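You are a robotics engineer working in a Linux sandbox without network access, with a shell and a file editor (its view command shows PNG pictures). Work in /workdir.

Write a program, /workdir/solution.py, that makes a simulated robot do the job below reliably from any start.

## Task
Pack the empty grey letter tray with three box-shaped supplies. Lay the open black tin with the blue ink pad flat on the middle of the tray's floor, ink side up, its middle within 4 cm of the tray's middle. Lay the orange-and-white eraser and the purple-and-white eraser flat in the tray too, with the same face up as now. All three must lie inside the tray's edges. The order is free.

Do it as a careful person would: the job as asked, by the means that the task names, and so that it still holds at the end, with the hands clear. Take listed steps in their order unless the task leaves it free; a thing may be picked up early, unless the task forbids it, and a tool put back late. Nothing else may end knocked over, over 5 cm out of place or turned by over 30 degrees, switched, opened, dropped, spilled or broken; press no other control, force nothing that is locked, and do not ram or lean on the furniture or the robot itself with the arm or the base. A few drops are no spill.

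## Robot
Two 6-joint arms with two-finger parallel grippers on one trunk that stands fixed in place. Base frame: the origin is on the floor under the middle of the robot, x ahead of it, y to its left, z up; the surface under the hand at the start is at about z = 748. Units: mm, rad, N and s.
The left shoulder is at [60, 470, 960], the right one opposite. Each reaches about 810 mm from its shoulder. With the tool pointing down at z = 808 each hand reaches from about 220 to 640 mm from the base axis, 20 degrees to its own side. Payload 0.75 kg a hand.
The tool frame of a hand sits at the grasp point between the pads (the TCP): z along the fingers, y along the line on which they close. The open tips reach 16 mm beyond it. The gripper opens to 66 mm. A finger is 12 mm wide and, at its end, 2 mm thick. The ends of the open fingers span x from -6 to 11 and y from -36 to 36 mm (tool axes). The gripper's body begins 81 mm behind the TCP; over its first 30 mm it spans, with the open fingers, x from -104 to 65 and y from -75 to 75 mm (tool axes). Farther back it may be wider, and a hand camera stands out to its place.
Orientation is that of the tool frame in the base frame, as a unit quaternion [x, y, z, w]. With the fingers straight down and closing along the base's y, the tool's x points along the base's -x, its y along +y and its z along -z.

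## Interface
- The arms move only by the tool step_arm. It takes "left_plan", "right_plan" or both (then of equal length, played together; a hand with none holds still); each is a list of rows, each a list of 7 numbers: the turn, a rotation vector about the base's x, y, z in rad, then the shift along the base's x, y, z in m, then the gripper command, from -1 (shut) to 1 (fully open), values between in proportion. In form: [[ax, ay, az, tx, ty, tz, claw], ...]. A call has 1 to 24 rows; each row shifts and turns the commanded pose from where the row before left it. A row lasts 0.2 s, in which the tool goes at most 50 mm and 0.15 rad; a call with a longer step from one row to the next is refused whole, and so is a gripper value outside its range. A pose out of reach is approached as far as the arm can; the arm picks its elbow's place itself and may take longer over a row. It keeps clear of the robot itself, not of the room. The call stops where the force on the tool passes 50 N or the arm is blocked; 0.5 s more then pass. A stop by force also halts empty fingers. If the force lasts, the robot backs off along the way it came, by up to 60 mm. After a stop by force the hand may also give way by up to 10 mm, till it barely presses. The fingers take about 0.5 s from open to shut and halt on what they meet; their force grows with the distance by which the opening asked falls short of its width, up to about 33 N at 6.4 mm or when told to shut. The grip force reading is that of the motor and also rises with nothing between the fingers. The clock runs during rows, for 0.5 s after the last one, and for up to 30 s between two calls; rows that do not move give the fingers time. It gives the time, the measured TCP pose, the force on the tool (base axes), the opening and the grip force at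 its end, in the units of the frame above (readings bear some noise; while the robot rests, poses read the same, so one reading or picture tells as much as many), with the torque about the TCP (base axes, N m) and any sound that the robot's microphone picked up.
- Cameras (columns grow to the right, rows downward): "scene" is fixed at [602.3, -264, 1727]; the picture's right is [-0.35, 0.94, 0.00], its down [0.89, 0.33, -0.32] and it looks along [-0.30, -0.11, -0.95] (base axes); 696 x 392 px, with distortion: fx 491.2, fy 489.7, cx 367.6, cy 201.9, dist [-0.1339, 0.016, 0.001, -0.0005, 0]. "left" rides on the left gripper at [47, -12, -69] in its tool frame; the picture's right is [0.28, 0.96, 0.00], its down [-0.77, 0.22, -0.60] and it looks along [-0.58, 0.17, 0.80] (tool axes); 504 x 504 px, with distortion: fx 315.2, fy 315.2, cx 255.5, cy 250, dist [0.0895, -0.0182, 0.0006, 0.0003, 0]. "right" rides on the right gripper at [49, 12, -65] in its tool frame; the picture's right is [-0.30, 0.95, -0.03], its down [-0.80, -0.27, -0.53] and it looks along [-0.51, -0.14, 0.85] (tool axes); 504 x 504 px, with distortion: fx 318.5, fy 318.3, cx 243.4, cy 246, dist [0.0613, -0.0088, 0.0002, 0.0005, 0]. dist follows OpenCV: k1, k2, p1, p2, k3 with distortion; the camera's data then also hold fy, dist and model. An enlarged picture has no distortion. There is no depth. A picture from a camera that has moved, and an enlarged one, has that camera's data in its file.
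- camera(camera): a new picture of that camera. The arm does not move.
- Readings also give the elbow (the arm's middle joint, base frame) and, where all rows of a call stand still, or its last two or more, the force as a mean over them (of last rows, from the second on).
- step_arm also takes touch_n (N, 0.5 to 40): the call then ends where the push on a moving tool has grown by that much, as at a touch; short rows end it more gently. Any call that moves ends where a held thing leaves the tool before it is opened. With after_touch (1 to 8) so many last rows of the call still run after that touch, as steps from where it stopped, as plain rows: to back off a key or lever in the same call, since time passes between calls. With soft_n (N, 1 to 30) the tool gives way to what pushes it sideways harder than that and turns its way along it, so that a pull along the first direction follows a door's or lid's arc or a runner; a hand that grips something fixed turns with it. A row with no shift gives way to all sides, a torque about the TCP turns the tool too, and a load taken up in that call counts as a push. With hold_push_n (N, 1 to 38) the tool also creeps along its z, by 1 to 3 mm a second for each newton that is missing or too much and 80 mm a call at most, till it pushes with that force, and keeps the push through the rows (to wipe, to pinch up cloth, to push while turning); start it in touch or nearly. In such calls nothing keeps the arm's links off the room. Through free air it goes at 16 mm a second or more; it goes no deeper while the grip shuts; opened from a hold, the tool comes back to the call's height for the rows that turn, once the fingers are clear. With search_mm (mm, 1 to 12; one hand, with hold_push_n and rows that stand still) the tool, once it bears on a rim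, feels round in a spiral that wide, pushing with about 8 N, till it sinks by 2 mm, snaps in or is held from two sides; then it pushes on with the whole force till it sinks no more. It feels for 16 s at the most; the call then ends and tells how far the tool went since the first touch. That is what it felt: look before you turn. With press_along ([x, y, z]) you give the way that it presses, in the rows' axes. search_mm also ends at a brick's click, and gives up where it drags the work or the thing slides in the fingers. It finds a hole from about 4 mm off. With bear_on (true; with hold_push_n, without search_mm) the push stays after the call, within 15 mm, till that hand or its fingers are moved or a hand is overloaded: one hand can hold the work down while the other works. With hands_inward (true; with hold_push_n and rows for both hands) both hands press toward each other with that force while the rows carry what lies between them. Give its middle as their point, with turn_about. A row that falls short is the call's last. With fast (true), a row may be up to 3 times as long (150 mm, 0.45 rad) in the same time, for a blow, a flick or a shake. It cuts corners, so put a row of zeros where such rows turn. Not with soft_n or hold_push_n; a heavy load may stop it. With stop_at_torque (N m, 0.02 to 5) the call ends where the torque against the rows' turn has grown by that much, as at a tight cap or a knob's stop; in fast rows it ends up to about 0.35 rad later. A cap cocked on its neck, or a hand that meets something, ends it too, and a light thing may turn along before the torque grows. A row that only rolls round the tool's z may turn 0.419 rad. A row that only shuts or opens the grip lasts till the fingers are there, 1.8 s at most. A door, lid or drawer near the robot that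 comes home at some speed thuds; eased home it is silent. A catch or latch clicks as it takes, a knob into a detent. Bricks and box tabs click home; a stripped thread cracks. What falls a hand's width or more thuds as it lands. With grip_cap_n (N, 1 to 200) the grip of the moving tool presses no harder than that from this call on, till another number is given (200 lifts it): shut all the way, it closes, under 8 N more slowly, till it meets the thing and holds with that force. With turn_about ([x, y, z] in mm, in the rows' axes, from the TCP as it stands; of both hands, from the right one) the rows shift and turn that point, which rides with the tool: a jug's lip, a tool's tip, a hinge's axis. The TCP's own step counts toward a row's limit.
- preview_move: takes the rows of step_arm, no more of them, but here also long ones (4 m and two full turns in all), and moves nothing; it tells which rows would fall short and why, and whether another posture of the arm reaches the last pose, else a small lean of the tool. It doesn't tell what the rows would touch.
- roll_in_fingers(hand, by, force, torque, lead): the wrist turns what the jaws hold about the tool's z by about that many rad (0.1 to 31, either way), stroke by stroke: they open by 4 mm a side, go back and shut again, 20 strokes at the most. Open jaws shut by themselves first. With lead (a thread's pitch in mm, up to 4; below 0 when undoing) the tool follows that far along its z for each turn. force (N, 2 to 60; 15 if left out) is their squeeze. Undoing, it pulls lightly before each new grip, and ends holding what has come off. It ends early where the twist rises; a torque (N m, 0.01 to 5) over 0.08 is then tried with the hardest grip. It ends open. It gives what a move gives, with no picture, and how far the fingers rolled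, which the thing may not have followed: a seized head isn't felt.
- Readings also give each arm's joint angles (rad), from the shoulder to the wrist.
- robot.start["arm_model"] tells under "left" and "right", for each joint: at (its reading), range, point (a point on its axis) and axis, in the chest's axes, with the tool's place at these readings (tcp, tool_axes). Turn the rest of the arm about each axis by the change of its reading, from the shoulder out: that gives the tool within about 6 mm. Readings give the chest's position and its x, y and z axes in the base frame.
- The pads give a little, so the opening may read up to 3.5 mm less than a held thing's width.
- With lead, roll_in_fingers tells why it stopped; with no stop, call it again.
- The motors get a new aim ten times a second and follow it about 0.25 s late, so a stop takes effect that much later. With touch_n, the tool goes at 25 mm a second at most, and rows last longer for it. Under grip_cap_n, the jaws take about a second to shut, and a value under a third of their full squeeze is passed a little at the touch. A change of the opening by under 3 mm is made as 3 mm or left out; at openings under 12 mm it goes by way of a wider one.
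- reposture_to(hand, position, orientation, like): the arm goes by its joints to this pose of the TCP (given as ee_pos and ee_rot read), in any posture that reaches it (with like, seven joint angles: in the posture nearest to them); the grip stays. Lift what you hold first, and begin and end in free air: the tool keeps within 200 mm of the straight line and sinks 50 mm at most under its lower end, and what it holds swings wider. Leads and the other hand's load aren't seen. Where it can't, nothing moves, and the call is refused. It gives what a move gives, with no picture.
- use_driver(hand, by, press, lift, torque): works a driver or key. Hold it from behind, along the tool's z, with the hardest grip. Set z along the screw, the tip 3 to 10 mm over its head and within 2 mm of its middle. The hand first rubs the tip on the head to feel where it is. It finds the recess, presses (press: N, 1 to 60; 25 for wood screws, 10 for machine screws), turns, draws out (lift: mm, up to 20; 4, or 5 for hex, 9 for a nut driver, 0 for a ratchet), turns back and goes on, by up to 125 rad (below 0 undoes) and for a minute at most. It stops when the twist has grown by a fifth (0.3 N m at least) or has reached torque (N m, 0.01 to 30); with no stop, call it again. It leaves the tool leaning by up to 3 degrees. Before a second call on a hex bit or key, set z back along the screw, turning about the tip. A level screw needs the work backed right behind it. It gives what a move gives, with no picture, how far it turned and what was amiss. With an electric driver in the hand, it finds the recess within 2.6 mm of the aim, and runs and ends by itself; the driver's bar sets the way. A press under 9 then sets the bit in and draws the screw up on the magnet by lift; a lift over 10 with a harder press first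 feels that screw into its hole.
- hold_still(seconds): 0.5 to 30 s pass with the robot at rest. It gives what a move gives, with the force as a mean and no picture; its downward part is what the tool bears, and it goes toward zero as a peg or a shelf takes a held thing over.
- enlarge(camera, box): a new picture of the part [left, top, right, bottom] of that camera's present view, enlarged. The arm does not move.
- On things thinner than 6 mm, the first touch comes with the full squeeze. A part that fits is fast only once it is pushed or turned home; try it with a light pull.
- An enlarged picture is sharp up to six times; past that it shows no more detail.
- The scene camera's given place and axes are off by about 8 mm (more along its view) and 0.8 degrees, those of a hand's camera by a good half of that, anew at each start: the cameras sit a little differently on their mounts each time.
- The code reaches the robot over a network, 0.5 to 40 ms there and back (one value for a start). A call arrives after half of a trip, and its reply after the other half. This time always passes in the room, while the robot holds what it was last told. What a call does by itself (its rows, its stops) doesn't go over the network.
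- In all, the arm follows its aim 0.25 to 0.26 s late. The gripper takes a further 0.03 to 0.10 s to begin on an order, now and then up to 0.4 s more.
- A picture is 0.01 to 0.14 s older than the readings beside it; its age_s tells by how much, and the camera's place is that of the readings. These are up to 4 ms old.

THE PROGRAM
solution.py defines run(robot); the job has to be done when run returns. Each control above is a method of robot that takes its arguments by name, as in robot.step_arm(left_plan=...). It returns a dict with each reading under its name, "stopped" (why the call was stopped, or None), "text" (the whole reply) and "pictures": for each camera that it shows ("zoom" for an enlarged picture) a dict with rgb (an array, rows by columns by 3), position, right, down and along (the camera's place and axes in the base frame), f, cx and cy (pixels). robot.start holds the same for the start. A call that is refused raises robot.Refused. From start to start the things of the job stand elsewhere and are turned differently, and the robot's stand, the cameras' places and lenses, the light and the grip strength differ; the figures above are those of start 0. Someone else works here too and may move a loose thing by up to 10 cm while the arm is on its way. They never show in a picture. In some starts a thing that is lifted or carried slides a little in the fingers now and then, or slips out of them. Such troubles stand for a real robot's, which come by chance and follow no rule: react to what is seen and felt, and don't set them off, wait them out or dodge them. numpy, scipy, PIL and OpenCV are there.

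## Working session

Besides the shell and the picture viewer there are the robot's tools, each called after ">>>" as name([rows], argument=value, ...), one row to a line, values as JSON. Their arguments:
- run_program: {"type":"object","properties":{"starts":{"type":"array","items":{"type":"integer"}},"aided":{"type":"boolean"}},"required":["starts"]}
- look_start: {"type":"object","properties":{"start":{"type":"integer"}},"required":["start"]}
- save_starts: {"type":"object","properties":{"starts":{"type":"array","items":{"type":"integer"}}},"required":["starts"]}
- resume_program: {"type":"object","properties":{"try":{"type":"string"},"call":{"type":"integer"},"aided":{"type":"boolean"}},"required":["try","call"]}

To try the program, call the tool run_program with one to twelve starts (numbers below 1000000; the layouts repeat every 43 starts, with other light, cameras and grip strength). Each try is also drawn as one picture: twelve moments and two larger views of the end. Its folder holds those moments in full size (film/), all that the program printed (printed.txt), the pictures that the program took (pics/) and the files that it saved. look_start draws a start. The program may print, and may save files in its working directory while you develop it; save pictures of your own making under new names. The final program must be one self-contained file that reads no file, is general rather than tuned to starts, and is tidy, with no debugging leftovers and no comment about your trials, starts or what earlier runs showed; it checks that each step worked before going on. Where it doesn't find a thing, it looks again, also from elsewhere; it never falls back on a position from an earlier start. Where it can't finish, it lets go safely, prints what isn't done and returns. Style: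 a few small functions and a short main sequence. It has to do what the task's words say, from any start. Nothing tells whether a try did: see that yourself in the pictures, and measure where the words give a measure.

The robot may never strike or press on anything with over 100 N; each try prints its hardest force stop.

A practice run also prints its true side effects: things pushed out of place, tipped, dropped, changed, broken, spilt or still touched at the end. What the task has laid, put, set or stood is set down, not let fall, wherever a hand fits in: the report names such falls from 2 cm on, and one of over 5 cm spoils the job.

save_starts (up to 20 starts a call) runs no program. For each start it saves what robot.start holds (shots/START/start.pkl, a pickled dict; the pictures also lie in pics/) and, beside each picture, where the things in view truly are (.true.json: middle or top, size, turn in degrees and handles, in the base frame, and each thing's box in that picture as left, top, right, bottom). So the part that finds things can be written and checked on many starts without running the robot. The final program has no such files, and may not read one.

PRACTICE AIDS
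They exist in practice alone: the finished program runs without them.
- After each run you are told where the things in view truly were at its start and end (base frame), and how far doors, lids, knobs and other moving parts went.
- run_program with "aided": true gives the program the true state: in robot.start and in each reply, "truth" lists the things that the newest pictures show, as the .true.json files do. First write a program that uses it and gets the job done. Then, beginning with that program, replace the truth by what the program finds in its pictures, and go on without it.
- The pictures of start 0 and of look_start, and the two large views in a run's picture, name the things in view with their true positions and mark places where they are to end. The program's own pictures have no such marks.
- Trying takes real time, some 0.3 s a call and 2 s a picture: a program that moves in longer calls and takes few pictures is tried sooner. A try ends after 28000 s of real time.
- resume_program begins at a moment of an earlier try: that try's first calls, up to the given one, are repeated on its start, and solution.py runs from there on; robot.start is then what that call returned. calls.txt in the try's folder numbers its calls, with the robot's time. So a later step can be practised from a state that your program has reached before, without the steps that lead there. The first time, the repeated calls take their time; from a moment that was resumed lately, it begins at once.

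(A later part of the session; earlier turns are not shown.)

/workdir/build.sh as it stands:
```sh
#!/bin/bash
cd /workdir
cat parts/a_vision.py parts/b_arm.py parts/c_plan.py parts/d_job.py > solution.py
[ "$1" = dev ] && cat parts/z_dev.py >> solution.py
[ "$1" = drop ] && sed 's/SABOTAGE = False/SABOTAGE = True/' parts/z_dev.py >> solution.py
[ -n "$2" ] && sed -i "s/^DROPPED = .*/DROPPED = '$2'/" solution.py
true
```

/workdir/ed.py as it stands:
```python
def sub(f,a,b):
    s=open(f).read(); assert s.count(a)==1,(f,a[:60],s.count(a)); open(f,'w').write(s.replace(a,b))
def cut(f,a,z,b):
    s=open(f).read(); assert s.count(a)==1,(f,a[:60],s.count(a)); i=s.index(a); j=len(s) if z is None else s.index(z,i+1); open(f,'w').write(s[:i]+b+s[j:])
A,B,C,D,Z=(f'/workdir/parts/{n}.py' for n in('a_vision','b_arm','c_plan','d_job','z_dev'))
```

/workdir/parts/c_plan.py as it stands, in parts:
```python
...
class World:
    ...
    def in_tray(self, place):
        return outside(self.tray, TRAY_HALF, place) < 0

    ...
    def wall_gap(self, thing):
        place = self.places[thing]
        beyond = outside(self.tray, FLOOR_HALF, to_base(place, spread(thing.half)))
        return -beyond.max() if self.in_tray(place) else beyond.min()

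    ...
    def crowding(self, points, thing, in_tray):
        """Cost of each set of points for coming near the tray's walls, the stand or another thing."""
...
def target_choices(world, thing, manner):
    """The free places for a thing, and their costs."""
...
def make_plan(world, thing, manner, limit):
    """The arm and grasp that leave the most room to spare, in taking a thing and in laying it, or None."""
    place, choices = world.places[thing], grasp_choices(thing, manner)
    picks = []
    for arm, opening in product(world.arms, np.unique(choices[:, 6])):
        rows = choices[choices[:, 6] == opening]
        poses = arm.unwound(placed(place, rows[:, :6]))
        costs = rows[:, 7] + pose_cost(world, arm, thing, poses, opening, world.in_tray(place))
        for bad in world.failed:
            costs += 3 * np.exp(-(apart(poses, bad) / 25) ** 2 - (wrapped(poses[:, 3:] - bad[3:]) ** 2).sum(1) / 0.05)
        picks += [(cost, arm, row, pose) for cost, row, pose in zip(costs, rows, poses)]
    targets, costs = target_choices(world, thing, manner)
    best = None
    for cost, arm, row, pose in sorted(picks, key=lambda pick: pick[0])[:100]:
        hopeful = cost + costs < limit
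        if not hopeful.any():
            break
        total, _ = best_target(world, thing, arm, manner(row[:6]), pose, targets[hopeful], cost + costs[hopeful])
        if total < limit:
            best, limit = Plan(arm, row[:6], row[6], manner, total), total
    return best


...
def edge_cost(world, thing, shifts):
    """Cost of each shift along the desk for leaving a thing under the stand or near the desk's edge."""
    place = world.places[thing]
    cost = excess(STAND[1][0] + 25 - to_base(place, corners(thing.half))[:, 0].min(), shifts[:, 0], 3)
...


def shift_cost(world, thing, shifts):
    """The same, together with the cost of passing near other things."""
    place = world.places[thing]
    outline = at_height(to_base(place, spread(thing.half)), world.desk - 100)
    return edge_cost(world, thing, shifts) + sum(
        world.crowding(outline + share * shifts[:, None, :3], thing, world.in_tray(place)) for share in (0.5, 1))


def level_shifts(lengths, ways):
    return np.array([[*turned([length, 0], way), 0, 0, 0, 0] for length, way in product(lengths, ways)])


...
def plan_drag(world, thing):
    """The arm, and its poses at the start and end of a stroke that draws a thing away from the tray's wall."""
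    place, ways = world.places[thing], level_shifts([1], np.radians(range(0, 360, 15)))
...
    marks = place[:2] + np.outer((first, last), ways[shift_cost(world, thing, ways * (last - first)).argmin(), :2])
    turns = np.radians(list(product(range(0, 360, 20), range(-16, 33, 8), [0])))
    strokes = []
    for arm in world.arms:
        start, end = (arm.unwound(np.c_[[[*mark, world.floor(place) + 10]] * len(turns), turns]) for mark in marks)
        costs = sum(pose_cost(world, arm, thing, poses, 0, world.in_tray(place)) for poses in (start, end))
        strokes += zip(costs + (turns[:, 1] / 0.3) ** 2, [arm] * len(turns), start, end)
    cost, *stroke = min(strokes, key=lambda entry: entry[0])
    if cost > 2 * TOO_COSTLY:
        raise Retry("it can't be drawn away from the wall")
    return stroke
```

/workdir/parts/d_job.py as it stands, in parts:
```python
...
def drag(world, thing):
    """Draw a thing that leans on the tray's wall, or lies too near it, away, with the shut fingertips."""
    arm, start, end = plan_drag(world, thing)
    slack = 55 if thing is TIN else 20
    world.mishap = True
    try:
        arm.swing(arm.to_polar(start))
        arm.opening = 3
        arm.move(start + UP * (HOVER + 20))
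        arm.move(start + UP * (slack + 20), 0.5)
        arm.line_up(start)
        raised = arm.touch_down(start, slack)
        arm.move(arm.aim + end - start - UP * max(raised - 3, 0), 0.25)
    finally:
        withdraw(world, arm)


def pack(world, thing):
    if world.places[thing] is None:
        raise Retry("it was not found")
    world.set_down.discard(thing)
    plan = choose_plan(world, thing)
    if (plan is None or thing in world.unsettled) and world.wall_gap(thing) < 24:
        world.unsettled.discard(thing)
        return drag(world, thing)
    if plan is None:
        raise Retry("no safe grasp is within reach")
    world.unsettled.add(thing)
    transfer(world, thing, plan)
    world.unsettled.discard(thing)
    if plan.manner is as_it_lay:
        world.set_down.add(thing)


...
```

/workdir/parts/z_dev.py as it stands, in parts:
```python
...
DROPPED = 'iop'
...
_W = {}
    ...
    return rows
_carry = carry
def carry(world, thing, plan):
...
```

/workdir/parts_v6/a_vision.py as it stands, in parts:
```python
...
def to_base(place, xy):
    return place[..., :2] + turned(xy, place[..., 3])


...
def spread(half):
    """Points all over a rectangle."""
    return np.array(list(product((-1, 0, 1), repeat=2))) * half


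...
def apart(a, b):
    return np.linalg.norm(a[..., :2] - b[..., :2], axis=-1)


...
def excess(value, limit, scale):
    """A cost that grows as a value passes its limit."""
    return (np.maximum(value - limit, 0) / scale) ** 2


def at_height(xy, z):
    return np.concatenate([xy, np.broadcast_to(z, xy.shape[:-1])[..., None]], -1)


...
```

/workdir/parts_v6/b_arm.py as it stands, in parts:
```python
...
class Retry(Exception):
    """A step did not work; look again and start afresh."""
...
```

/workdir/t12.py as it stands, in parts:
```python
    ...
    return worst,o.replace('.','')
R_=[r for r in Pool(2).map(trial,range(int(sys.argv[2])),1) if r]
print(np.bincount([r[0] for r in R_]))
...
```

```bash
cat /tmp/stress.txt | sed 's/  */ /g'
```

```text
[ 0 112 4 0 0 0 0 0 0 4]
27 L27 tray[535 -30] i[ 556 -335]d514 L4 o[ 726 -221]d711 NONE p[249 274]d272 L16
39 L39 tray[570 139] i[ 384 -261]d386 S4 L3 o[ 742 -136]d759 NONE p[410 348]d370 L4
107 L27 tray[535 -30] i[ 427 -310]d400 L5 o[ 775 -253]d747 NONE p[339 306]d323 L15
119 L39 tray[570 139] i[ 444 -275]d431 S4 L3 o[ 748 -187]d744 NONE p[476 373]d427 L4
[ 0 66 10 0 0 0 0 0 0 4]
7 L7 tray[ 528 -117] i[ 462 -364]d415 L3 o[ 609 -303]d573 L12 p[321 175]d394 S15 S14 S14 S14 S14 S14 S14 LOOP
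27 L27 tray[504 42] i[ 556 -335]d514 L7 o[ 726 -221]d711 NONE p[249 274]d272 L7
39 L39 tray[575 184] i[ 384 -261]d386 S3 L3 o[ 742 -136]d759 NONE p[410 348]d370 L4
48 L8 tray[405 10] i[ 256 -222]d316 L7 o[610 -60]d686 NODRAG p[293 281]d300 L7
[ 0 0 58 19 0 0 0 0 0 3]
27 L27 tray[535 -30] i[ 556 -335]d514 L4 o[ 726 -221]d711 NONE p[249 274]d272 L16
39 L39 tray[570 139] i[ 384 -261]d386 S4 L3 o[ 742 -136]d759 NONE p[410 348]d370 L4
44 L4 tray[445 141] i[ 492 -151]d537 S7 L5 o[313 325]d291 L8 p[584 1]d703 S42 E3 S12 S12 S12 S12 S12 LOOP
```

```bash
cd /workdir; python3 - <<'E'
from ed import *
cut(C,'''    targets, costs = target_choices(world, thing, manner)
    best = None''','''        hopeful = cost + costs < limit''','''    cheapest = {}       # of the grasps that lay the thing alike
    for cost, arm, row, pose in sorted(picks, key=lambda pick: pick[0]):
        cheapest.setdefault((arm, *manner(row[:6])[0, [0, 1, 3, 4]]), (cost, arm, row, pose))
    targets, costs = target_choices(world, thing, manner)
    best = None
    for cost, arm, row, pose in cheapest.values():
''')
cut(C,'''    """The same, together with the cost of passing near other things."""''','''def level_shifts''','''    """The same, together with the costs of passing near other things and of ending far from the arms."""
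    place = world.places[thing]
    outline = at_height(to_base(place, spread(thing.half)), world.desk - 100)
    reach = np.min([apart(place[:2] + shifts[:, :2], arm.shoulder) for arm in world.arms], 0)
    return edge_cost(world, thing, shifts) + excess(reach, 640, 15) + sum(
        world.crowding(outline + share * shifts[:, None, :3], thing, world.in_tray(place)) for share in (0.5, 1))


''')
sub(C,'range(-16, 33, 8)','range(-16, 49, 8)')
sub(C,"of a stroke that draws a thing away from the tray's wall.","of a stroke that draws a thing to a handier place.")
sub(C,"it can't be drawn away from the wall","no hand can get at it")
sub(D,"Draw a thing that leans on the tray's wall, or lies too near it, away, with the shut fingertips.","With the shut fingertips, shift a thing that leans on the tray's wall or can't be grasped where it lies.")
sub(D,'''    if (plan is None or thing in world.unsettled) and world.wall_gap(thing) < 24:''','''    if plan is None or (thing in world.unsettled and world.wall_gap(thing) < 20):''')
sub(D,'''    if plan is None:
        raise Retry("no safe grasp is within reach")
''','')
sub(Z,'''_carry = carry''','''_cp = choose_plan
def choose_plan(world, thing):
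    if DROPPED == 'far' and min(apart(a.shoulder, world.places[thing]) for a in world.arms) > 655 and _W.setdefault('far', 0) < 2:
        _W['far'] += 1; return None
    return _cp(world, thing)
_carry = carry''')
E
sed -i 's/            if w.wall_gap(th)>=24: n=9;o+=. NONE.;break//; s/range(int(sys.argv\[2\])),1)/eval(sys.argv[2]),1)/' t12.py
(python3 t12.py move "[27,39,107,119]" 0; python3 t12.py tray "[7,48]" 0; python3 t12.py flip "[44]" 0) | sed 's/  */ /g'; python3 tp.py | awk '{print}' | sed 's/  */ /g' | grep -E "aside|NONE|LOOP|c[0-9]+,[3-9][0-9]| [3-9]s"; ./build.sh dev far; timeout 300 python3 smoke.py | tail -2
```

```text
[0 0 1 0 0 0 0 0 0 3]
27 L27 tray[535 -30] i[ 556 -335]d514 L4 o[ 726 -221]d711 D L50 p[249 274]d272 L19
39 L39 tray[570 139] i[ 384 -261]d386 S4 L3 o[ 742 -136]d759 NODRAG p[410 348]d370 L4
107 L27 tray[535 -30] i[ 427 -310]d400 L5 o[ 775 -253]d747 NODRAG p[339 306]d323 L15
119 L39 tray[570 139] i[ 444 -275]d431 S4 L3 o[ 748 -187]d744 NODRAG p[476 373]d427 L4
[0 1 1]
7 L7 tray[ 528 -117] i[ 462 -364]d415 L3 o[ 609 -303]d573 L12 p[321 175]d394 L20
48 L8 tray[405 10] i[ 256 -222]d316 L7 o[610 -60]d686 D L69 p[293 281]d300 L7
[0 0 0 1]
44 L4 tray[445 141] i[ 492 -151]d537 S7 L5 o[313 325]d291 L8 p[584 1]d703 S42 E3 L22
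14 | Ir p16 t0 c0,4 0s | Ol p0 t121 c1,7 0s | Pr p34 t121 c4,31 5s
30 | Ir p8 t0 c2,8 0s | Or p22 t109 c15,33 5s | Pl p0 t114 c2,10 0s
39 | Ir set_aside[350. -60.][100] p0 t297 c0,4 12s | Il p8 t0 c0,3 0s | Or set_aside[350. -30.][105] p34 t277 c2,50 4s | Ol p16 t121 c0,9 1s | Pl p0 t121 c2,10 0s
3/0: 1 [153] all three lie in the tray; 1/1: 19 [676] all three lie in the tray; 8/2: 16 [356] all three lie in the tray; 12/3: 15 [541] not done: orange eraser; 5/4: 3 [153] all three lie in the tray; 9/5: 28 [719] not done: orange eraser; 14/6: 13 [296] all three lie in the tray; 0/7: 27 [464] not done: orange eraser
```

```bash
cd /workdir && cat build.sh && ls && wc -l parts/* && cat parts/z_dev.py
```

```text
#!/bin/bash
cd /workdir
cat parts/a_vision.py parts/b_arm.py parts/c_plan.py parts/d_job.py > solution.py
[ "$1" = dev ] && cat parts/z_dev.py >> solution.py
[ "$1" = drop ] && sed 's/SABOTAGE = False/SABOTAGE = True/' parts/z_dev.py >> solution.py
[ -n "$2" ] && sed -i "s/^DROPPED = .*/DROPPED = '$2'/" solution.py
true
build.sh
bx.sh
chk.py
col.py
dims.py
ed.py
exp_head.py
exps
final_v1.py
final_v2.py
fitfinger.py
handshape.py
lst.py
mont.py
mv.sh
parts
parts_v1
parts_v2
parts_v3
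parts_v4
parts_v5
parts_v6
pics
plat.py
reach.py
rect.py
runs
shots
smoke.py
solution.py
start0
t1.py
t10.py
t11.py
t12.py
t13.py
t2.py
t3.py
t4.py
t5.py
t6.py
t7.py
t8.py
t9.py
te.py
tf.py
tl.py
tm.py
tp.py
tr.py
tt.py
tv.py
tz.py
tzz.py
  270 parts/a_vision.py
  199 parts/b_arm.py
  394 parts/c_plan.py
  200 parts/d_job.py
  132 parts/z_dev.py
 1195 total


# ================= development logging
import pickle, time, builtins
np.set_printoptions(suppress=True, precision=1, linewidth=200)
SABOTAGE = False
DROPPED = 'iop'
_truth = {}
_W = {}
def _log(*a): builtins.print(f"[{_W['r'].n}]", *a, file=open('log.txt', 'a'))
def print(*a):
    _log(*a)
    if not a[0].startswith('packing'): builtins.print(f"[{_W['r'].n}]", a[0].replace('; the commanded pose is now the measured one', '').replace('looking again: ', ''))
def _note(r):
    T = [t for t in (r.get('truth') or []) if 'centre' in t]
    er = [t for t in T if t['name'] == 'eraser']
    for t in T:
        if t['name'] in ('ink pad', 'out tray'): _truth[t['name']] = t
    if len(er) == 2: _truth['orange eraser'], _truth['purple eraser'] = er
    elif er and 'orange eraser' in _truth:
        _truth[min(('orange eraser', 'purple eraser'), key=lambda n: np.linalg.norm(np.subtract(_truth[n]['centre'], er[0]['centre'])) * (0.01 if n == _W.get('name') else 1))] = er[0]
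def _t(name):
    t = _truth.get(name)
    return f"{t['centre']} y{t['yaw']} t{t['tilt']}" if t else ''
def _err(p, name):
    t = _truth.get(name)
    return '' if p is None or not t else f"err {p[:2]-t['centre'][:2]} {np.degrees(wrapped(p[3]-np.radians(t['yaw']))):.0f}deg dz {p[2]-t['foot_top_z'][0]:.0f} tilt {t['tilt']}"
class _Robot:
    def __init__(s, r): s.r = r; s.start = r.start; s.Refused = r.Refused; s.n = 0; _note(r.start)
    def __getattr__(s, k):
        def f(**a):
            r = getattr(s.r, k)(**a); s.n += 1
            if k in ('camera', 'enlarge'): _note(r)
            return r
        return f
_match = match_tilted
def match_tilted(pic, thing, guess, doubt):
    p, fit = _match(pic, thing, guess, doubt)
    _log(f"hand {thing.name} {p} fit {fit:.2f} {_err(p, thing.name)}")
    pickle.dump(dict(pic=pic, name=thing.name, guess=guess, doubt=doubt, truth=_truth.get(thing.name)), open(f"look_{_W['r'].n:03d}.pkl", 'wb'))
    return p, fit
_drag = drag
def drag(world, thing):
    print(f'DRAG {thing.name} gap {world.wall_gap(thing):.0f}'); _W['name'] = _W['report'] = thing.name; _drag(world, thing)
_ps = plan_slide
def plan_slide(world, thing, arm):
    s = _ps(world, thing, arm)
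    (print if s.any() else _log)(f"slide {thing.name[:6]} gap {world.edge_gaps([world.places[thing]])} {s[:2].round()}")
    return s
_gc = grasp_choices
def grasp_choices(thing, manner):
    rows = _gc(thing, manner)
    if DROPPED == 'skew' and thing is not TIN and manner is as_it_lay: rows[:, 7] += np.where(rows[:, 6] == 64, -25, 25)
    return rows
_cp = choose_plan
def choose_plan(world, thing):
    if DROPPED == 'far' and min(apart(a.shoulder, world.places[thing]) for a in world.arms) > 655 and _W.setdefault('far', 0) < 2:
        _W['far'] += 1; return None
    return _cp(world, thing)
_carry = carry
def carry(world, thing, plan):
    if plan.manner is not as_it_lay: print(plan.manner.__name__); _W['report'] = thing.name
    poses = _carry(world, thing, plan); _log('TARGET', poses[0, :3], np.degrees(poses[0, 3:])); return poses
_find = find_thing
def find_thing(pic, thing, z):
    p, fit = _find(pic, thing, z)
    if 'dist' not in pic: pickle.dump(dict(pic=pic, name=thing.name, z=z, p=p, tray=_W['w'].tray, truth=dict(_truth)), open(f"zoom_{_W['r'].n:03d}.pkl", 'wb'))
    if 'dist' not in pic or p is None: _log(f"scene {thing.name} {p} fit {fit:.2f} {_err(p, thing.name)}")
    return p, fit
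_rt = refine_tray
def refine_tray(pic, rough):
    p, sc = _rt(pic, rough)
    _log(f"tray {p} {sc:.2f} moved {apart(p, rough):.0f} {_err(p, 'out tray')}")
    if 'tz' not in _W:
        _W['tz'] = 1
        pickle.dump(dict(pic=_W['w'].overview, zoom=pic, truth=dict(_truth)), open('tray.pkl', 'wb'))
    return p, sc
_wi = World.__init__
def _wi2(w, r):
    resumed = r.start['clock'] > 0
    r.start.setdefault('arm_model', {s: dict(point=[0, [60, y, 0]]) for s, y in (('left', 470), ('right', -470))})
    _wi(w, r); _W['w'] = w
    if DROPPED == 'flip': w.lettered = dict.fromkeys(THINGS[1:], False); w.mishap = True
    if resumed:
        w.mishap = True; w.lettered = dict.fromkeys(THINGS, True); w.set_down = {t for t in THINGS if t.name[0] not in DROPPED}; w.unsettled = set(THINGS) - w.set_down
        r.camera(camera='scene'); w.desk, w.desk_felt = (_truth['out tray']['foot_top_z'][0] + 1 if 'out tray' in _truth else _truth['ink pad']['foot_top_z'][0] - 3), True; _truth.setdefault('out tray', dict(centre=[0,0,0], yaw=0, tilt=0, foot_top_z=[w.desk, 0]))
World.__init__ = _wi2
_plan = make_plan
def make_plan(world, thing, manner, limit):
    t0 = time.time(); _W['name'] = thing.name; p = _plan(world, thing, manner, limit)
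    _log('NO PLAN' if p is None else f"PLAN {thing.name} {manner.__name__} {p.arm.side} at {p.grasp[:3]} ypr {np.degrees(p.grasp[3:])} open {p.opening} cost {p.cost:.0f} ({time.time()-t0:.1f}s)")
    return p
_send = Arm.send
def _s(a, rows, **o):
    try:
        shift = np.sum(rows, 0)[3:] * 1000
        if SABOTAGE and a.opening == 0 and np.hypot(*shift[:2]) > 60 and _W['name'] not in _W.setdefault('dropped', set()):
            _W['dropped'].add(_W['name'])
            rng = np.random.default_rng(int(abs(shift[0]) * 1000))
            k = min(23, max(1, int(round(len(rows) * (rng.uniform(.3, .7) if _W['name'] == 'ink pad' else rng.uniform(.45, 1))))))
            plan = [[*map(float, r), -1.0] for r in rows[:k]] + [[*map(float, r), -.5 if _W['name'] == 'ink pad' else 0.] for r in np.vstack([rows[k:], np.zeros((1, 6))])[:1]]
            a.reply = a.robot.step_arm(**{f"{a.side}_plan": plan})
            _send(a, np.zeros((1, 6))); a.aim = a.pose(); _W['report'] = _W['name']
            raise Retry('fake drop')
        _send(a, rows, **o)
    finally:
        p = a.pose()
        open('moves.txt', 'a').write(f"[{_W['r'].n}] t{a.reply['clock']} {a.side[0]} n{len(rows)} d{np.sum(rows,0)[3:]*1000} -> {p[:3]} {np.degrees(p[3:])} F{a.reading('ft_force')} w{a.reading('gripper_width')}/{a.opening} g{a.reading('grip_force')} {[l for l in a.reply['text'].splitlines() if not l.startswith(('left_','right_','chest','clock','stops so')) and 'joints allow' not in l] or ''}\n")
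Arm.send = _s
_td = Arm.touch_down
def _t2(a, goal, *s):
    h = _td(a, goal, *s); _log(f"touch {h:.1f} at {a.pose()[:3]} off {(a.pose()-goal)[:2]} lag {a.pose()[2]-a.aim[2]:.1f} F {a.reading('ft_force')}"); return h
Arm.touch_down = _t2
_ch = check_held
def check_held(arm, thing):
    _log(f"held? w {arm.reading('gripper_width')} g {arm.reading('grip_force')} tip {arm.pose()[:3]}"); _ch(arm, thing)
_sv = World.survey
def _sv2(w):
    _sv(w); name = _W.pop('report', None)
    if name in _truth:
        t = _truth[name]; th = [x for x in THINGS if x.name == name][0]; tray = _pl(_truth['out tray'])
        builtins.print('  ->', name[:6], 'tilt', t['tilt'], 'gap', round(-outside(tray, FLOOR_HALF, to_base(_pl(t), corners(th.half))).max()), 'h', round(t['foot_top_z'][0] - tray[2]))
World.survey = _sv2
_pl = lambda t: np.array([*t['centre'][:2], t['foot_top_z'][0], np.radians(t['yaw'])])
_run = run
def run(robot):
    _W['r'] = _Robot(robot); _run(_W['r'])
    if _truth:
        _W['r'].camera(camera='scene')
        pl = lambda t: np.array([*t['centre'][:2], t['foot_top_z'][0], np.radians(t['yaw'])])
        tray = pl(_truth['out tray'])
        builtins.print('END off', round(apart(pl(_truth['ink pad']), tray)), [(round(-outside(tray, FLOOR_HALF, to_base(pl(t), corners(th.half))).max()), t['tilt'], round(t['foot_top_z'][0] - tray[2])) for th in THINGS for t in [_truth[th.name]]], '(wall gap, tilt, height)')
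```

```bash
cd /workdir && cat parts/d_job.py
```

```text
# ---------------------------------------------------------------- the steps

def confirm(world, arm, thing, doubt):
    """Correct the known places by the hand's camera; a large difference calls for a new survey."""
    expected = world.places[thing]
    place, fit = match_tilted(arm.look(), world.shapes[thing], expected, (doubt, doubt, 9, 0.13))
    if fit < 0.5:
        raise Retry("it is not under the hand")
    if apart(place, expected) > 22 or abs(wrapped(place[3] - expected[3])) > 0.3:
        world.sighting = (thing, expected, place)
        raise Retry("it is not where it was expected")
    world.shift(np.clip(place[:2] - expected[:2], -doubt / 3, doubt / 3))
    expected[:] = *place[:2], max(expected[2], place[2]), place[3]


def approach(world, thing, plan):
    """Bring the open fingers down round the thing, looking at it on the way."""
    arm = plan.arm

    def over(height):
        pose = arm.unwound(placed(world.places[thing], plan.grasp))
        return pose if height is None else pose + UP * (world.desk + height - pose[2])

    views = np.array([over(HOVER + 10)] * 4)        # a leaning hand sees the thing from farther back
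    views[:, :2] -= np.array([[140], [100], [60], [0]]) * tool_axis(views)[:, :2]
    view = views[np.argmin(arm.strain(views) / 4 + world.exposure(hand_points(views, FULLY_OPEN)) + np.arange(4))]
    world.failed.append(over(None))
    arm.swing(arm.to_polar(view))
    arm.move(view, 0.7)
    confirm(world, arm, thing, 66)
    arm.move(over(HOVER))
    arm.opening = plan.opening
    arm.move(over(thing.height + 30), 0.5)
    for _ in range(3):
        confirm(world, arm, thing, 30)
        goal = over(None)
        arm.line_up(goal)
        world.places[thing][2] += arm.touch_down(goal, 14)
        seen, fit = match_tilted(arm.look(), world.shapes[thing], world.places[thing], (24, 24, 9, 0.13))
        along = turned((goal - arm.pose())[:2], -goal[3])[0]
        across = turned((placed(seen, plan.grasp) - arm.pose())[:2], -goal[3])[1]
        if fit > 0.4 and abs(along) < 9 and abs(across) < 9:
            return
        arm.rise_to(goal[2] + thing.height + 28)
    raise Retry("the fingers did not come down round it")


def holds(arm, thing):
    least, most = (0.8, 4) if thing is TIN else (7, 30)
    return least < arm.reading("gripper_width") < most


def check_held(arm, thing):
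    if not holds(arm, thing):
        raise Retry("it is not in the fingers")


def lift(world, thing, plan):
    """Shut the fingers and raise the thing above the tray's rim."""
    arm, place = plan.arm, world.places[thing]
    along = turned([1, 0], plan.grasp[3])
    plan.grasp[:2] += along * (along @ (turned(arm.pose()[:2] - place[:2], -place[3]) - plan.grasp[:2]))
    sink = (plan.opening - 22) * abs(np.sin(plan.grasp[5]))     # shutting lifts a rolled hand's lower finger
    arm.move(arm.aim + UP * (3 - sink))
    arm.grip(30)
    arm.grip(0)
    arm.ease_off(till=lambda: holds(arm, thing))
    check_held(arm, thing)
    world.failed.pop()
    world.level(place[2])
    slide = plan_slide(world, thing, arm)
    if slide.any():
        arm.ease_off()
        arm.move(arm.aim + slide, 0.3)
        place[:2] += slide[:2]
    arm.rise_to(world.desk + HOVER - 6)
    check_held(arm, thing)


def carry(world, thing, plan):
    """Carry the thing over its target, making sure that the tray still stands there; give the poses that lay it."""
    arm = plan.arm
    for _ in range(3):
        choices = target_choices(world, thing, plan.manner)
        cost, poses = best_target(world, thing, arm, plan.manner(plan.grasp), arm.aim, *choices)
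        if cost > TOO_COSTLY:
            raise Retry("no free place is within reach")
        arm.move(poses[0] + UP * (HOVER - 8), 0.8)
        check_held(arm, thing)
        tray, fit = world.locate_tray()
        if fit < 0.55 or apart(tray, world.tray) < 15:
            return poses
        world.tray = tray
    raise Retry("the tray does not stand still")


def lay(arm, thing, poses):
    """Lower the thing till it rests, take it through the further poses and let go."""
    arm.move(poses[0] + UP * 32, 0.5)
    arm.line_up(poses[0])
    arm.touch_down(poses[0], 10)
    for step in np.diff(poses, axis=0):
        arm.grip(0, force=8)        # lightly, so that it can turn between the pads
        arm.move(arm.aim + step, 0.3)
    check_held(arm, thing)
    arm.ease_off()
    rolled = poses[-1, 5] != 0
    arm.grip(24 if rolled else RELEASE)
    if rolled:      # draw the lower finger out from under it
        arm.move(arm.aim - np.r_[60 * tool_axis(arm.aim)[:2], 0, 0, 0, 0], 0.2)


def put_back(world, thing, plan):
    poses = plan.arm.unwound(placed(world.places[thing], as_it_lay(plan.grasp)))
    plan.arm.rise_to(world.desk + HOVER)
    plan.arm.move(poses[0] + UP * HOVER, 0.6)
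    lay(plan.arm, thing, poses)


def withdraw(world, arm):
    """Open the fingers and rise clear."""
    for _ in range(3):
        try:
            if arm.opening == 0:
                arm.grip(min(arm.reading("gripper_width") + 20, FULLY_OPEN))
            arm.rise_to(world.desk + HOVER)
            arm.opening = FULLY_OPEN
            return
        except Retry as trouble:
            print(f"withdrawing the {arm.side} hand: {trouble}")


def transfer(world, thing, plan):
    arm = plan.arm
    try:
        approach(world, thing, plan)
        lift(world, thing, plan)
        if thing is not TIN and arm.reading("gripper_width") < 16:
            plan.manner = rolled_over
        lay(arm, thing, carry(world, thing, plan))
    except (Retry, world.robot.Refused):
        world.mishap |= arm.opening == 0
        if arm.opening == 0 and holds(arm, thing):
            put_back(world, thing, plan)
        raise
    finally:
        withdraw(world, arm)


def drag(world, thing):
    """With the shut fingertips, shift a thing that leans on the tray's wall or can't be grasped where it lies."""
    arm, start, end = plan_drag(world, thing)
    slack = 55 if thing is TIN else 20
    world.mishap = True
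    try:
        arm.swing(arm.to_polar(start))
        arm.opening = 3
        arm.move(start + UP * (HOVER + 20))
        arm.move(start + UP * (slack + 20), 0.5)
        arm.line_up(start)
        raised = arm.touch_down(start, slack)
        arm.move(arm.aim + end - start - UP * max(raised - 3, 0), 0.25)
    finally:
        withdraw(world, arm)


def pack(world, thing):
    if world.places[thing] is None:
        raise Retry("it was not found")
    world.set_down.discard(thing)
    plan = choose_plan(world, thing)
    if plan is None or (thing in world.unsettled and world.wall_gap(thing) < 20):
        world.unsettled.discard(thing)
        return drag(world, thing)
    world.unsettled.add(thing)
    transfer(world, thing, plan)
    world.unsettled.discard(thing)
    if plan.manner is as_it_lay:
        world.set_down.add(thing)


def run(robot):
    world, tries = World(robot), dict.fromkeys(THINGS, 0)
    for _ in range(32):
        try:
            world.survey()
            waiting = [thing for thing in THINGS if not world.is_packed(thing) and tries[thing] < 10]
            if not waiting:
                break
            tries[waiting[0]] += 1
            print(f"packing the {waiting[0].name}")
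            pack(world, waiting[0])
        except (Retry, robot.Refused) as trouble:
            print(f"looking again: {trouble}")
            if isinstance(trouble, Bumped):
                world.leeway /= 2
    missing = [thing.name for thing in THINGS if not world.is_packed(thing)]
    print("not done: " + ", ".join(missing) if missing else "all three lie in the tray")
```

```bash
cd /workdir && cat parts/c_plan.py
```

```text
# ---------------------------------------------------------------- what is known of the desk

HOVER = 108.0       # fingertip height over the desk at which a held thing clears the tray's rim
RELEASE = 38.0      # opening at which a thing is let go
TOO_COSTLY = 90.0   # a plan of this cost leaves too little room


class World:
    def __init__(self, robot):
        self.robot = robot
        self.arms = [Arm(robot, "left"), Arm(robot, "right")]
        self.desk, self.desk_felt = DESK_GUESS, False
        self.offset = np.zeros(2)           # what the scene camera's positions are off by
        self.overview = self.tray = None
        self.places = dict.fromkeys(THINGS)
        self.shapes = {}                    # each thing as it looks now: itself, or on its side
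        self.sighting = None                # thing, its place by the scene camera, its place by a hand's
        self.first_places = {}              # where the things lay first: there the desk is known to be free
        self.mishap = False                 # whether anything has escaped from the fingers or been dragged
        self.lettered = {}                  # whether each eraser showed its printed face before that
        self.set_down = set()               # things that a hand has laid where they are
        self.unsettled = set()              # things that may lie askew, since their last move went wrong
        self.upside_down = set()
        self.failed = []                    # grasp poses that did not work
        self.leeway = 75.0                  # how far a hand may freely reach out beyond the things

    def scene(self, around=None, radius=130):
        """A scene picture, or an enlarged one round a place."""
        if around is None:
            pic = self.overview = self.robot.camera(camera="scene")["pictures"]["scene"]
        else:
            pic = self.overview
            point, size = around[:3] - [*self.offset, 0], np.array(pic["rgb"].shape[1::-1])
            half = size * min(pic["f"] * radius / ((point - pic["position"]) @ pic["along"]) / size[1], 0.5)
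            middle = np.clip(project(pic, point), half, size - half)
            box = [int(v) for v in (*(middle - half), *(middle + half))]
            pic = self.robot.enlarge(camera="scene", box=box)["pictures"]["zoom"]
        return {**pic, "position": pic["position"] + [*self.offset, 0]}

    def shift(self, by):
        self.offset += by
        for place in (self.tray, *self.places.values(), *self.first_places.values()):
            if place is not None:
                place[:2] += by

    def level(self, desk):
        """The first thing that is taken from the desk tells its height."""
        if not self.desk_felt:
            self.desk, self.desk_felt, self.tray[2] = desk, True, desk

    def in_view(self, places):
        half = np.array(self.overview["rgb"].shape[1::-1]) / 2
        return (abs(project(self.overview, places[:, :3]) - half) < half - 30).all(1)

    def locate_tray(self):
        """The tray's place and how well it fits. A new place has to fit clearly better than the old one."""
        rough, _ = find_tray(self.scene(), self.desk)
        found = refine_tray(self.scene(rough, 250), rough)
        if self.tray is None or apart(found[0], self.tray) < 15:
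            return found
        stayed = refine_tray(self.scene(self.tray, 250), self.tray)
        return found if found[1] > stayed[1] + 0.05 else stayed

    def hand_views(self):
        """Pictures of the desk by the hands' cameras, from one side after another."""
        for (bearing, radius), arm in product(((0.95, 300), (0.5, 270), (0.0, 270), (0.9, 480)), self.arms):
            inward = -bearing * np.sign(arm.shoulder[1])
            view = np.array([inward, radius, DESK_GUESS + 210, inward, 0, 0])
            arm.swing(view)
            arm.move(arm.from_polar(view), 0.7)
            pic = arm.look()
            arm.park()
            yield pic

    def survey(self):
        """Move the arms aside and find the tray and the things; the hands look for what the scene camera misses."""
        for arm in self.arms:
            arm.park()
        tray, fit = self.locate_tray()
        if fit < 0.45:
            sightings = (refine_tray(pic, find_tray(pic, self.desk)[0]) for pic in self.hand_views())
            tray = next((place for place, fit in sightings if fit > 0.6), None)
        if tray is None:
            raise Retry("the tray was not found")
        self.tray = tray
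        for thing in THINGS:
            self.places[thing], (rough, _) = None, find_thing(self.overview, thing, self.desk)
            if rough is not None:
                self.note(self.scene(rough), thing, self.floor(rough))
        self.reconcile()
        views = self.hand_views()
        while (unseen := [thing for thing in THINGS if self.places[thing] is None]) and (pic := next(views, None)):
            for thing in unseen:
                self.note(pic, thing, self.desk)

    def note(self, pic, thing, z):
        """Take from a close picture where a thing lies and which face is up."""
        surely_flat = thing is TIN or (thing in self.set_down and not self.mishap)
        found = [(*find_thing(pic, shape, z), shape) for shape in ([thing] if surely_flat else [thing, on_side(thing)])]
        place, fit, shape = max(found, key=lambda entry: entry[1] + 0.1 * (entry[2] is thing))
        if fit < 0.35:
            return
        self.places[thing], self.shapes[thing] = place, shape
        self.first_places.setdefault(thing, place.copy())
        self.upside_down.discard(thing)
        if fit > 0.8:
            self.unsettled.discard(thing)
        if shape is not thing:
            self.set_down.discard(thing)
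        elif thing is not TIN:
            lettered = lettering(pic, thing, place) > 0.06
            if thing not in self.lettered or (lettered and not self.mishap):
                self.lettered[thing] = lettered
            if self.mishap and lettered != self.lettered[thing]:
                self.upside_down.add(thing)
                self.set_down.discard(thing)

    def reconcile(self):
        """A thing that a hand saw elsewhere, though it has not moved, shows the scene camera's error."""
        if self.sighting:
            thing, by_scene, by_hand = self.sighting
            now, self.sighting = self.places[thing], None
            if now is not None and apart(now, by_scene) < 8:
                self.shift(to_base(by_hand, thing.patch[:2]) - to_base(now, thing.patch[:2]))

    def in_tray(self, place):
        return outside(self.tray, TRAY_HALF, place) < 0

    def floor(self, place):
        return self.desk + FLOOR_HEIGHT * self.in_tray(place)

    def wall_gap(self, thing):
        place = self.places[thing]
        beyond = outside(self.tray, FLOOR_HALF, to_base(place, spread(thing.half)))
        return -beyond.max() if self.in_tray(place) else beyond.min()

    def edge_gaps(self, places):
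        """How far, up to 150 mm, each place is from the dark beyond the desk's near edge."""
        image, gaps = log_image(self.overview).mean(-1), np.arange(0, 151, 5)
        strip = np.stack(np.meshgrid(-gaps, np.arange(-100, 101, 10)), -1) - self.offset
        seen = np.array([sample(image, self.overview, at_height(place[:2] + strip, self.desk)) for place in places])
        return (gaps * ((seen > np.percentile(image, (10, 90)).mean()).mean(1) > 0.4)).max(1)

    def is_packed(self, thing):
        place = self.places[thing]
        if place is None or thing not in self.set_down or not self.in_tray(place) or self.wall_gap(thing) < 0:
            return False
        points = to_base(place, spread(thing.half))
        return apart(place, self.tray) < 27 if thing is TIN else all(
            outside(there, other.half, points).min() > -3 for other, there in self.others(thing))

    def others(self, thing):
        return [(other, place) for other, place in self.places.items() if other is not thing and place is not None]

    def crowding(self, points, thing, in_tray):
        """Cost of each set of points for coming near the tray's walls, the stand or another thing."""
        rim = self.desk + TRAY_HEIGHT
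        blocks = [(*STAND, 1), (self.tray, FLOOR_HALF, rim, -1) if in_tray else (self.tray, TRAY_HALF, rim, 1)]
        blocks += [(place, other.half, place[2] + other.height, 1) for other, place in self.others(thing)]
        cost = 0
        for place, half, top, sign in blocks:
            beside, above = sign * outside(place, half, points), points[..., 2] - top
            gap = np.hypot(np.maximum(beside, 0), np.maximum(above, 0)) + np.minimum(np.maximum(beside, above), 0)
            cost = cost + excess(-gap.min(1), -24, 7) + excess(-gap.min(1), 3, 2)
        return cost

    def exposure(self, points):
        """Cost of each set of points for reaching out beyond the things, where furniture may stand."""
        known = [*to_base(self.tray, corners(TRAY_HALF - 45)), *(arm.shoulder[:2] for arm in self.arms),
                 *(place[:2] for _, place in [*self.others(None), *self.first_places.items()])]
        ways = turned([1, 0], np.radians(np.arange(-75, 76, 15))).T
        beyond = ((points[..., :2] @ ways).max(1) - (known @ ways).max(0)).max(1)
        return excess(beyond, self.leeway, 20)


# ---------------------------------------------------------------- planning

@dataclass
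class Plan:
    arm: Arm
    grasp: np.ndarray       # the fingertips' pose in the thing's own frame
    opening: float
    manner: object          # one of the next four functions: the poses, in the target's frame, that lay it
    cost: float


def as_it_lay(grasp):
    """A lifted thing squares up with the pads, so that the grasp's skew and roll are gone."""
    yaw = np.pi / 2 * np.rint(grasp[3] / (np.pi / 2))
    return np.array([[*grasp[:2], grasp[2] - 12 * abs(np.sin(grasp[5])), yaw, grasp[4], 0]])


def set_aside(grasp):
    """A thing that can't be packed in one go is laid on the desk, for the other hand or another grasp."""
    return as_it_lay(grasp)


def rolled_over(grasp):
    """An eraser that has fallen on its side is set down leaning past its balance."""
    return as_it_lay(grasp) + [0, 0, 6, 0, 0, 0.72]


def end_over_end(grasp):
    """An eraser that has fallen on its face is stood on its free end and leaned over, turning in the fingers."""
    ahead = -np.sign(grasp[0] * np.cos(grasp[3]))
    length, upright = 31 + abs(grasp[0]), grasp[4] - ahead * np.pi / 2
    return np.array([[31 - length * np.cos(slope), 0, length * np.sin(slope), np.pi * (ahead > 0), share * upright, 0]
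                     for slope, share in ((1.57, 1), (0.9, 0.85), (0.5, 0.6), (0.03, 0.3))])


def grasp_choices(thing, manner):
    """Rows of a grasp (a pose in the thing's frame), the fingers' opening and a cost."""
    pitches = np.radians([-30, -24, -16, -8, 0, 8, 16, 22, 28, 34, 40])
    rows = []
    if thing is TIN:        # wider than the gripper opens: pinch the rim of its lid, best near the hinge
        rims = [(x, y, np.pi / 2, (y - 28) / 8) for x in (-54, 54) for y in (28, 40, 52)] + [(0, 71, 0, 25)]
        for (x, y, yaw, cost), flip, pitch in product(rims, (0, np.pi), pitches):
            rows.append([x, y, 3, yaw + flip, pitch, 0, 40, cost + (pitch / 0.3) ** 2])
    elif manner is end_over_end:
        for along, flip, pitch in product((-20, 20), (0, np.pi), pitches):
            lean = -pitch * np.sign(along * np.cos(flip))
            rows.append([along, 0, 0, flip, pitch, 0, 44, ((lean - 0.52) / 0.15) ** 4])
    else:
        spans = [*product((-16, -4, 16), np.arange(-2, 3) * 0.22, (38, 52)), (-2, -0.75, 64), (-2, 0.75, 64)]
        for (along, skew, opening), flip, pitch, roll in product(spans, (0, np.pi), pitches, np.arange(-2, 3) * 0.12):
            cost = (along / 14) ** 2 + (skew / 0.15) ** 2 + (pitch / 0.3) ** 2 + (roll / 0.1) ** 2 + 2 * (opening < 40)
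            rows.append([along, 0, opening / 2 * abs(np.sin(roll)), flip + skew, pitch, roll, opening, cost])
    rows = np.array(rows)
    rows[:, 2] += 5 * abs(np.sin(rows[:, 4]))
    return rows


def placed(place, local):
    """Poses or places given in the frame of a place, in the base frame."""
    xy = to_base(place, local[..., :2])
    rest = np.broadcast_to(local[..., 4:], xy.shape[:-1] + local[..., 4:].shape[-1:])
    return np.concatenate([xy, place[..., 2:4] + local[..., 2:4], rest], -1)


def pose_cost(world, arm, thing, poses, opening, in_tray):
    cost = np.maximum(arm.strain(poses), arm.strain(poses + UP * (HOVER + 15)))
    able = np.isfinite(cost)
    if able.any():
        points = hand_points(poses[able], opening)
        too_low = excess(world.desk + 30, points[:, -10:, 2].min(1), 5)
        on_rim = 0 if in_tray else excess(5, outside(world.tray, TRAY_HALF, points[:, :4]).min(1), 0.5)
        cost[able] += world.crowding(points, thing, in_tray) + world.exposure(points) + too_low + on_rim
    return cost


def tray_targets(world, thing):
    """Places for a thing in the tray, and their costs."""
    xs, ys = (range(-60, 61, 10), range(-100, 101, 10)) if thing is TIN else (range(-90, 91, 15), range(-135, 136, 15))
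    targets = placed(world.tray, np.array(list(product(xs, ys, [FLOOR_HEIGHT], np.radians(range(0, 360, 15))))))
    off_middle = apart(targets, world.tray)
    if thing is TIN:
        cost = np.minimum((off_middle / 8) ** 2, 20 + off_middle / 10)
    else:
        cost = excess(130, off_middle, 15) * (not world.is_packed(TIN)) + 8 * ~world.in_view(targets)
    spots = to_base(world.tray, corners(FLOOR_HALF - 58))
    for other, place in world.others(thing):        # leave each waiting eraser the corner nearest to its arm
        if other is not TIN and not world.is_packed(other):
            shoulder = min((arm.shoulder for arm in world.arms), key=lambda point: apart(point, place))
            cost += np.minimum(excess(55, outside(targets, thing.half, spots[apart(spots, shoulder).argmin()]), 14), 8)
    return targets, cost


def desk_targets(world):
    """Places on the desk, and their costs."""
    spots = np.array(list(product(range(290, 620, 30), range(-600, 450, 30), [world.desk], [0])))
    cost = world.exposure(to_base(spots[:, None], corners((90, 90)))) + excess(100, world.edge_gaps(spots), 8)
    turns = np.outer(np.radians(range(0, 360, 20)), [0, 0, 0, 1])
    return (spots[:, None] + turns).reshape(-1, 4), np.repeat(cost, len(turns))


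def onward_cost(world, thing, places, manner):
    """Cost of taking a thing from each of these places on the desk and laying it in that manner."""
    choices, rows = target_choices(world, thing, manner), grasp_choices(thing, manner)
    square = (rows[:, 5] == 0) & np.isclose(np.sin(2 * rows[:, 3]), 0) & (rows[:, 6] >= 40) & (rows[:, 7] < 8)
    least = np.full(len(places), TOO_COSTLY)
    for arm, row in product(world.arms, rows[square]):
        start = np.r_[world.tray[:3], arm.bearing(world.tray)]
        cost = row[7] + best_target(world, thing, arm, manner(row[:6]), start, *choices)[0]
        hopeful = cost < least
        if hopeful.any():
            poses = arm.unwound(placed(places[hopeful], row[:6]))
            least[hopeful] = np.minimum(least[hopeful], cost + pose_cost(world, arm, thing, poses, row[6], False))
    return least


def target_choices(world, thing, manner):
    """The free places for a thing, and their costs."""
    in_tray = manner is as_it_lay
    targets, cost = tray_targets(world, thing) if in_tray else desk_targets(world)
    outline = to_base(targets[:, None], spread(np.add(thing.half, 8 if in_tray or thing is TIN else 25)))
    cost += world.crowding(at_height(outline, world.desk - 100), thing, in_tray)
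    keep = cost < cost.min() + (40 if thing is TIN or manner is set_aside else 10)
    targets, cost = targets[keep], cost[keep]
    if manner is set_aside:
        cost += onward_cost(world, thing, targets, end_over_end if thing in world.upside_down else as_it_lay)
    return targets, cost


def best_target(world, thing, arm, laying, start, targets, costs):
    """The cost of the best target for a thing that is laid by these poses, and the same poses at that target."""
    steps = np.array([arm.unwound(placed(targets, pose)) for pose in laying])
    in_tray = world.in_tray(targets[0])
    costs = costs + np.max([pose_cost(world, arm, thing, poses, RELEASE, in_tray) for poses in steps], 0)
    costs += 0.4 * abs(steps[0, :, 3] - start[3]) + apart(steps[0], start) / 150
    return costs.min(), steps[:, costs.argmin()]


def make_plan(world, thing, manner, limit):
    """The arm and grasp that leave the most room to spare, in taking a thing and in laying it, or None."""
    place, choices = world.places[thing], grasp_choices(thing, manner)
    picks = []
    for arm, opening in product(world.arms, np.unique(choices[:, 6])):
        rows = choices[choices[:, 6] == opening]
        poses = arm.unwound(placed(place, rows[:, :6]))
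        costs = rows[:, 7] + pose_cost(world, arm, thing, poses, opening, world.in_tray(place))
        for bad in world.failed:
            costs += 3 * np.exp(-(apart(poses, bad) / 25) ** 2 - (wrapped(poses[:, 3:] - bad[3:]) ** 2).sum(1) / 0.05)
        picks += [(cost, arm, row, pose) for cost, row, pose in zip(costs, rows, poses)]
    cheapest = {}       # of the grasps that lay the thing alike
    for cost, arm, row, pose in sorted(picks, key=lambda pick: pick[0]):
        cheapest.setdefault((arm, *manner(row[:6])[0, [0, 1, 3, 4]]), (cost, arm, row, pose))
    targets, costs = target_choices(world, thing, manner)
    best = None
    for cost, arm, row, pose in cheapest.values():
        hopeful = cost + costs < limit
        if not hopeful.any():
            break
        total, _ = best_target(world, thing, arm, manner(row[:6]), pose, targets[hopeful], cost + costs[hopeful])
        if total < limit:
            best, limit = Plan(arm, row[:6], row[6], manner, total), total
    return best


def choose_plan(world, thing):
    """A plan for the thing's next move: by way of another place on the desk, where that is clearly easier."""
    plan = make_plan(world, thing, end_over_end if thing in world.upside_down else as_it_lay, TOO_COSTLY)
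    if plan and plan.cost < 30:
        return plan
    return make_plan(world, thing, set_aside, plan.cost - 12 if plan else TOO_COSTLY) or plan


def edge_cost(world, thing, shifts):
    """Cost of each shift along the desk for leaving a thing under the stand or near the desk's edge."""
    place = world.places[thing]
    cost = excess(STAND[1][0] + 25 - to_base(place, corners(thing.half))[:, 0].min(), shifts[:, 0], 3)
    return cost + excess(120 - world.edge_gaps([place]), shifts[:, 0], 20) * (not world.in_tray(place))


def shift_cost(world, thing, shifts):
    """The same, together with the costs of passing near other things and of ending far from the arms."""
    place = world.places[thing]
    outline = at_height(to_base(place, spread(thing.half)), world.desk - 100)
    reach = np.min([apart(place[:2] + shifts[:, :2], arm.shoulder) for arm in world.arms], 0)
    return edge_cost(world, thing, shifts) + excess(reach, 640, 15) + sum(
        world.crowding(outline + share * shifts[:, None, :3], thing, world.in_tray(place)) for share in (0.5, 1))


def level_shifts(lengths, ways):
    return np.array([[*turned([length, 0], way), 0, 0, 0, 0] for length, way in product(lengths, ways)])


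def plan_slide(world, thing, arm):
    """The shift, if any, that takes a held thing out from under the stand and away from the desk's edge."""
    shifts = level_shifts(range(0, 81, 20), np.arange(-2, 3) * 0.4)
    if edge_cost(world, thing, shifts)[0] <= 1:
        return shifts[0]
    costs = shift_cost(world, thing, shifts) + np.linalg.norm(shifts, axis=1) / 40
    for poses in (arm.pose() + shifts / 2, arm.pose() + shifts):
        costs += pose_cost(world, arm, thing, poses, arm.reading("gripper_width"), world.in_tray(world.places[thing]))
    return shifts[costs.argmin()]


def plan_drag(world, thing):
    """The arm, and its poses at the start and end of a stroke that draws a thing to a handier place."""
    place, ways = world.places[thing], level_shifts([1], np.radians(range(0, 360, 15)))
    first, last = (25, 95) if thing is TIN else (0, 30)
    marks = place[:2] + np.outer((first, last), ways[shift_cost(world, thing, ways * (last - first)).argmin(), :2])
    turns = np.radians(list(product(range(0, 360, 20), range(-16, 49, 8), [0])))
    strokes = []
    for arm in world.arms:
        start, end = (arm.unwound(np.c_[[[*mark, world.floor(place) + 10]] * len(turns), turns]) for mark in marks)
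        costs = sum(pose_cost(world, arm, thing, poses, 0, world.in_tray(place)) for poses in (start, end))
        strokes += zip(costs + (turns[:, 1] / 0.3) ** 2, [arm] * len(turns), start, end)
    cost, *stroke = min(strokes, key=lambda entry: entry[0])
    if cost > 2 * TOO_COSTLY:
        raise Retry("no hand can get at it")
    return stroke
```

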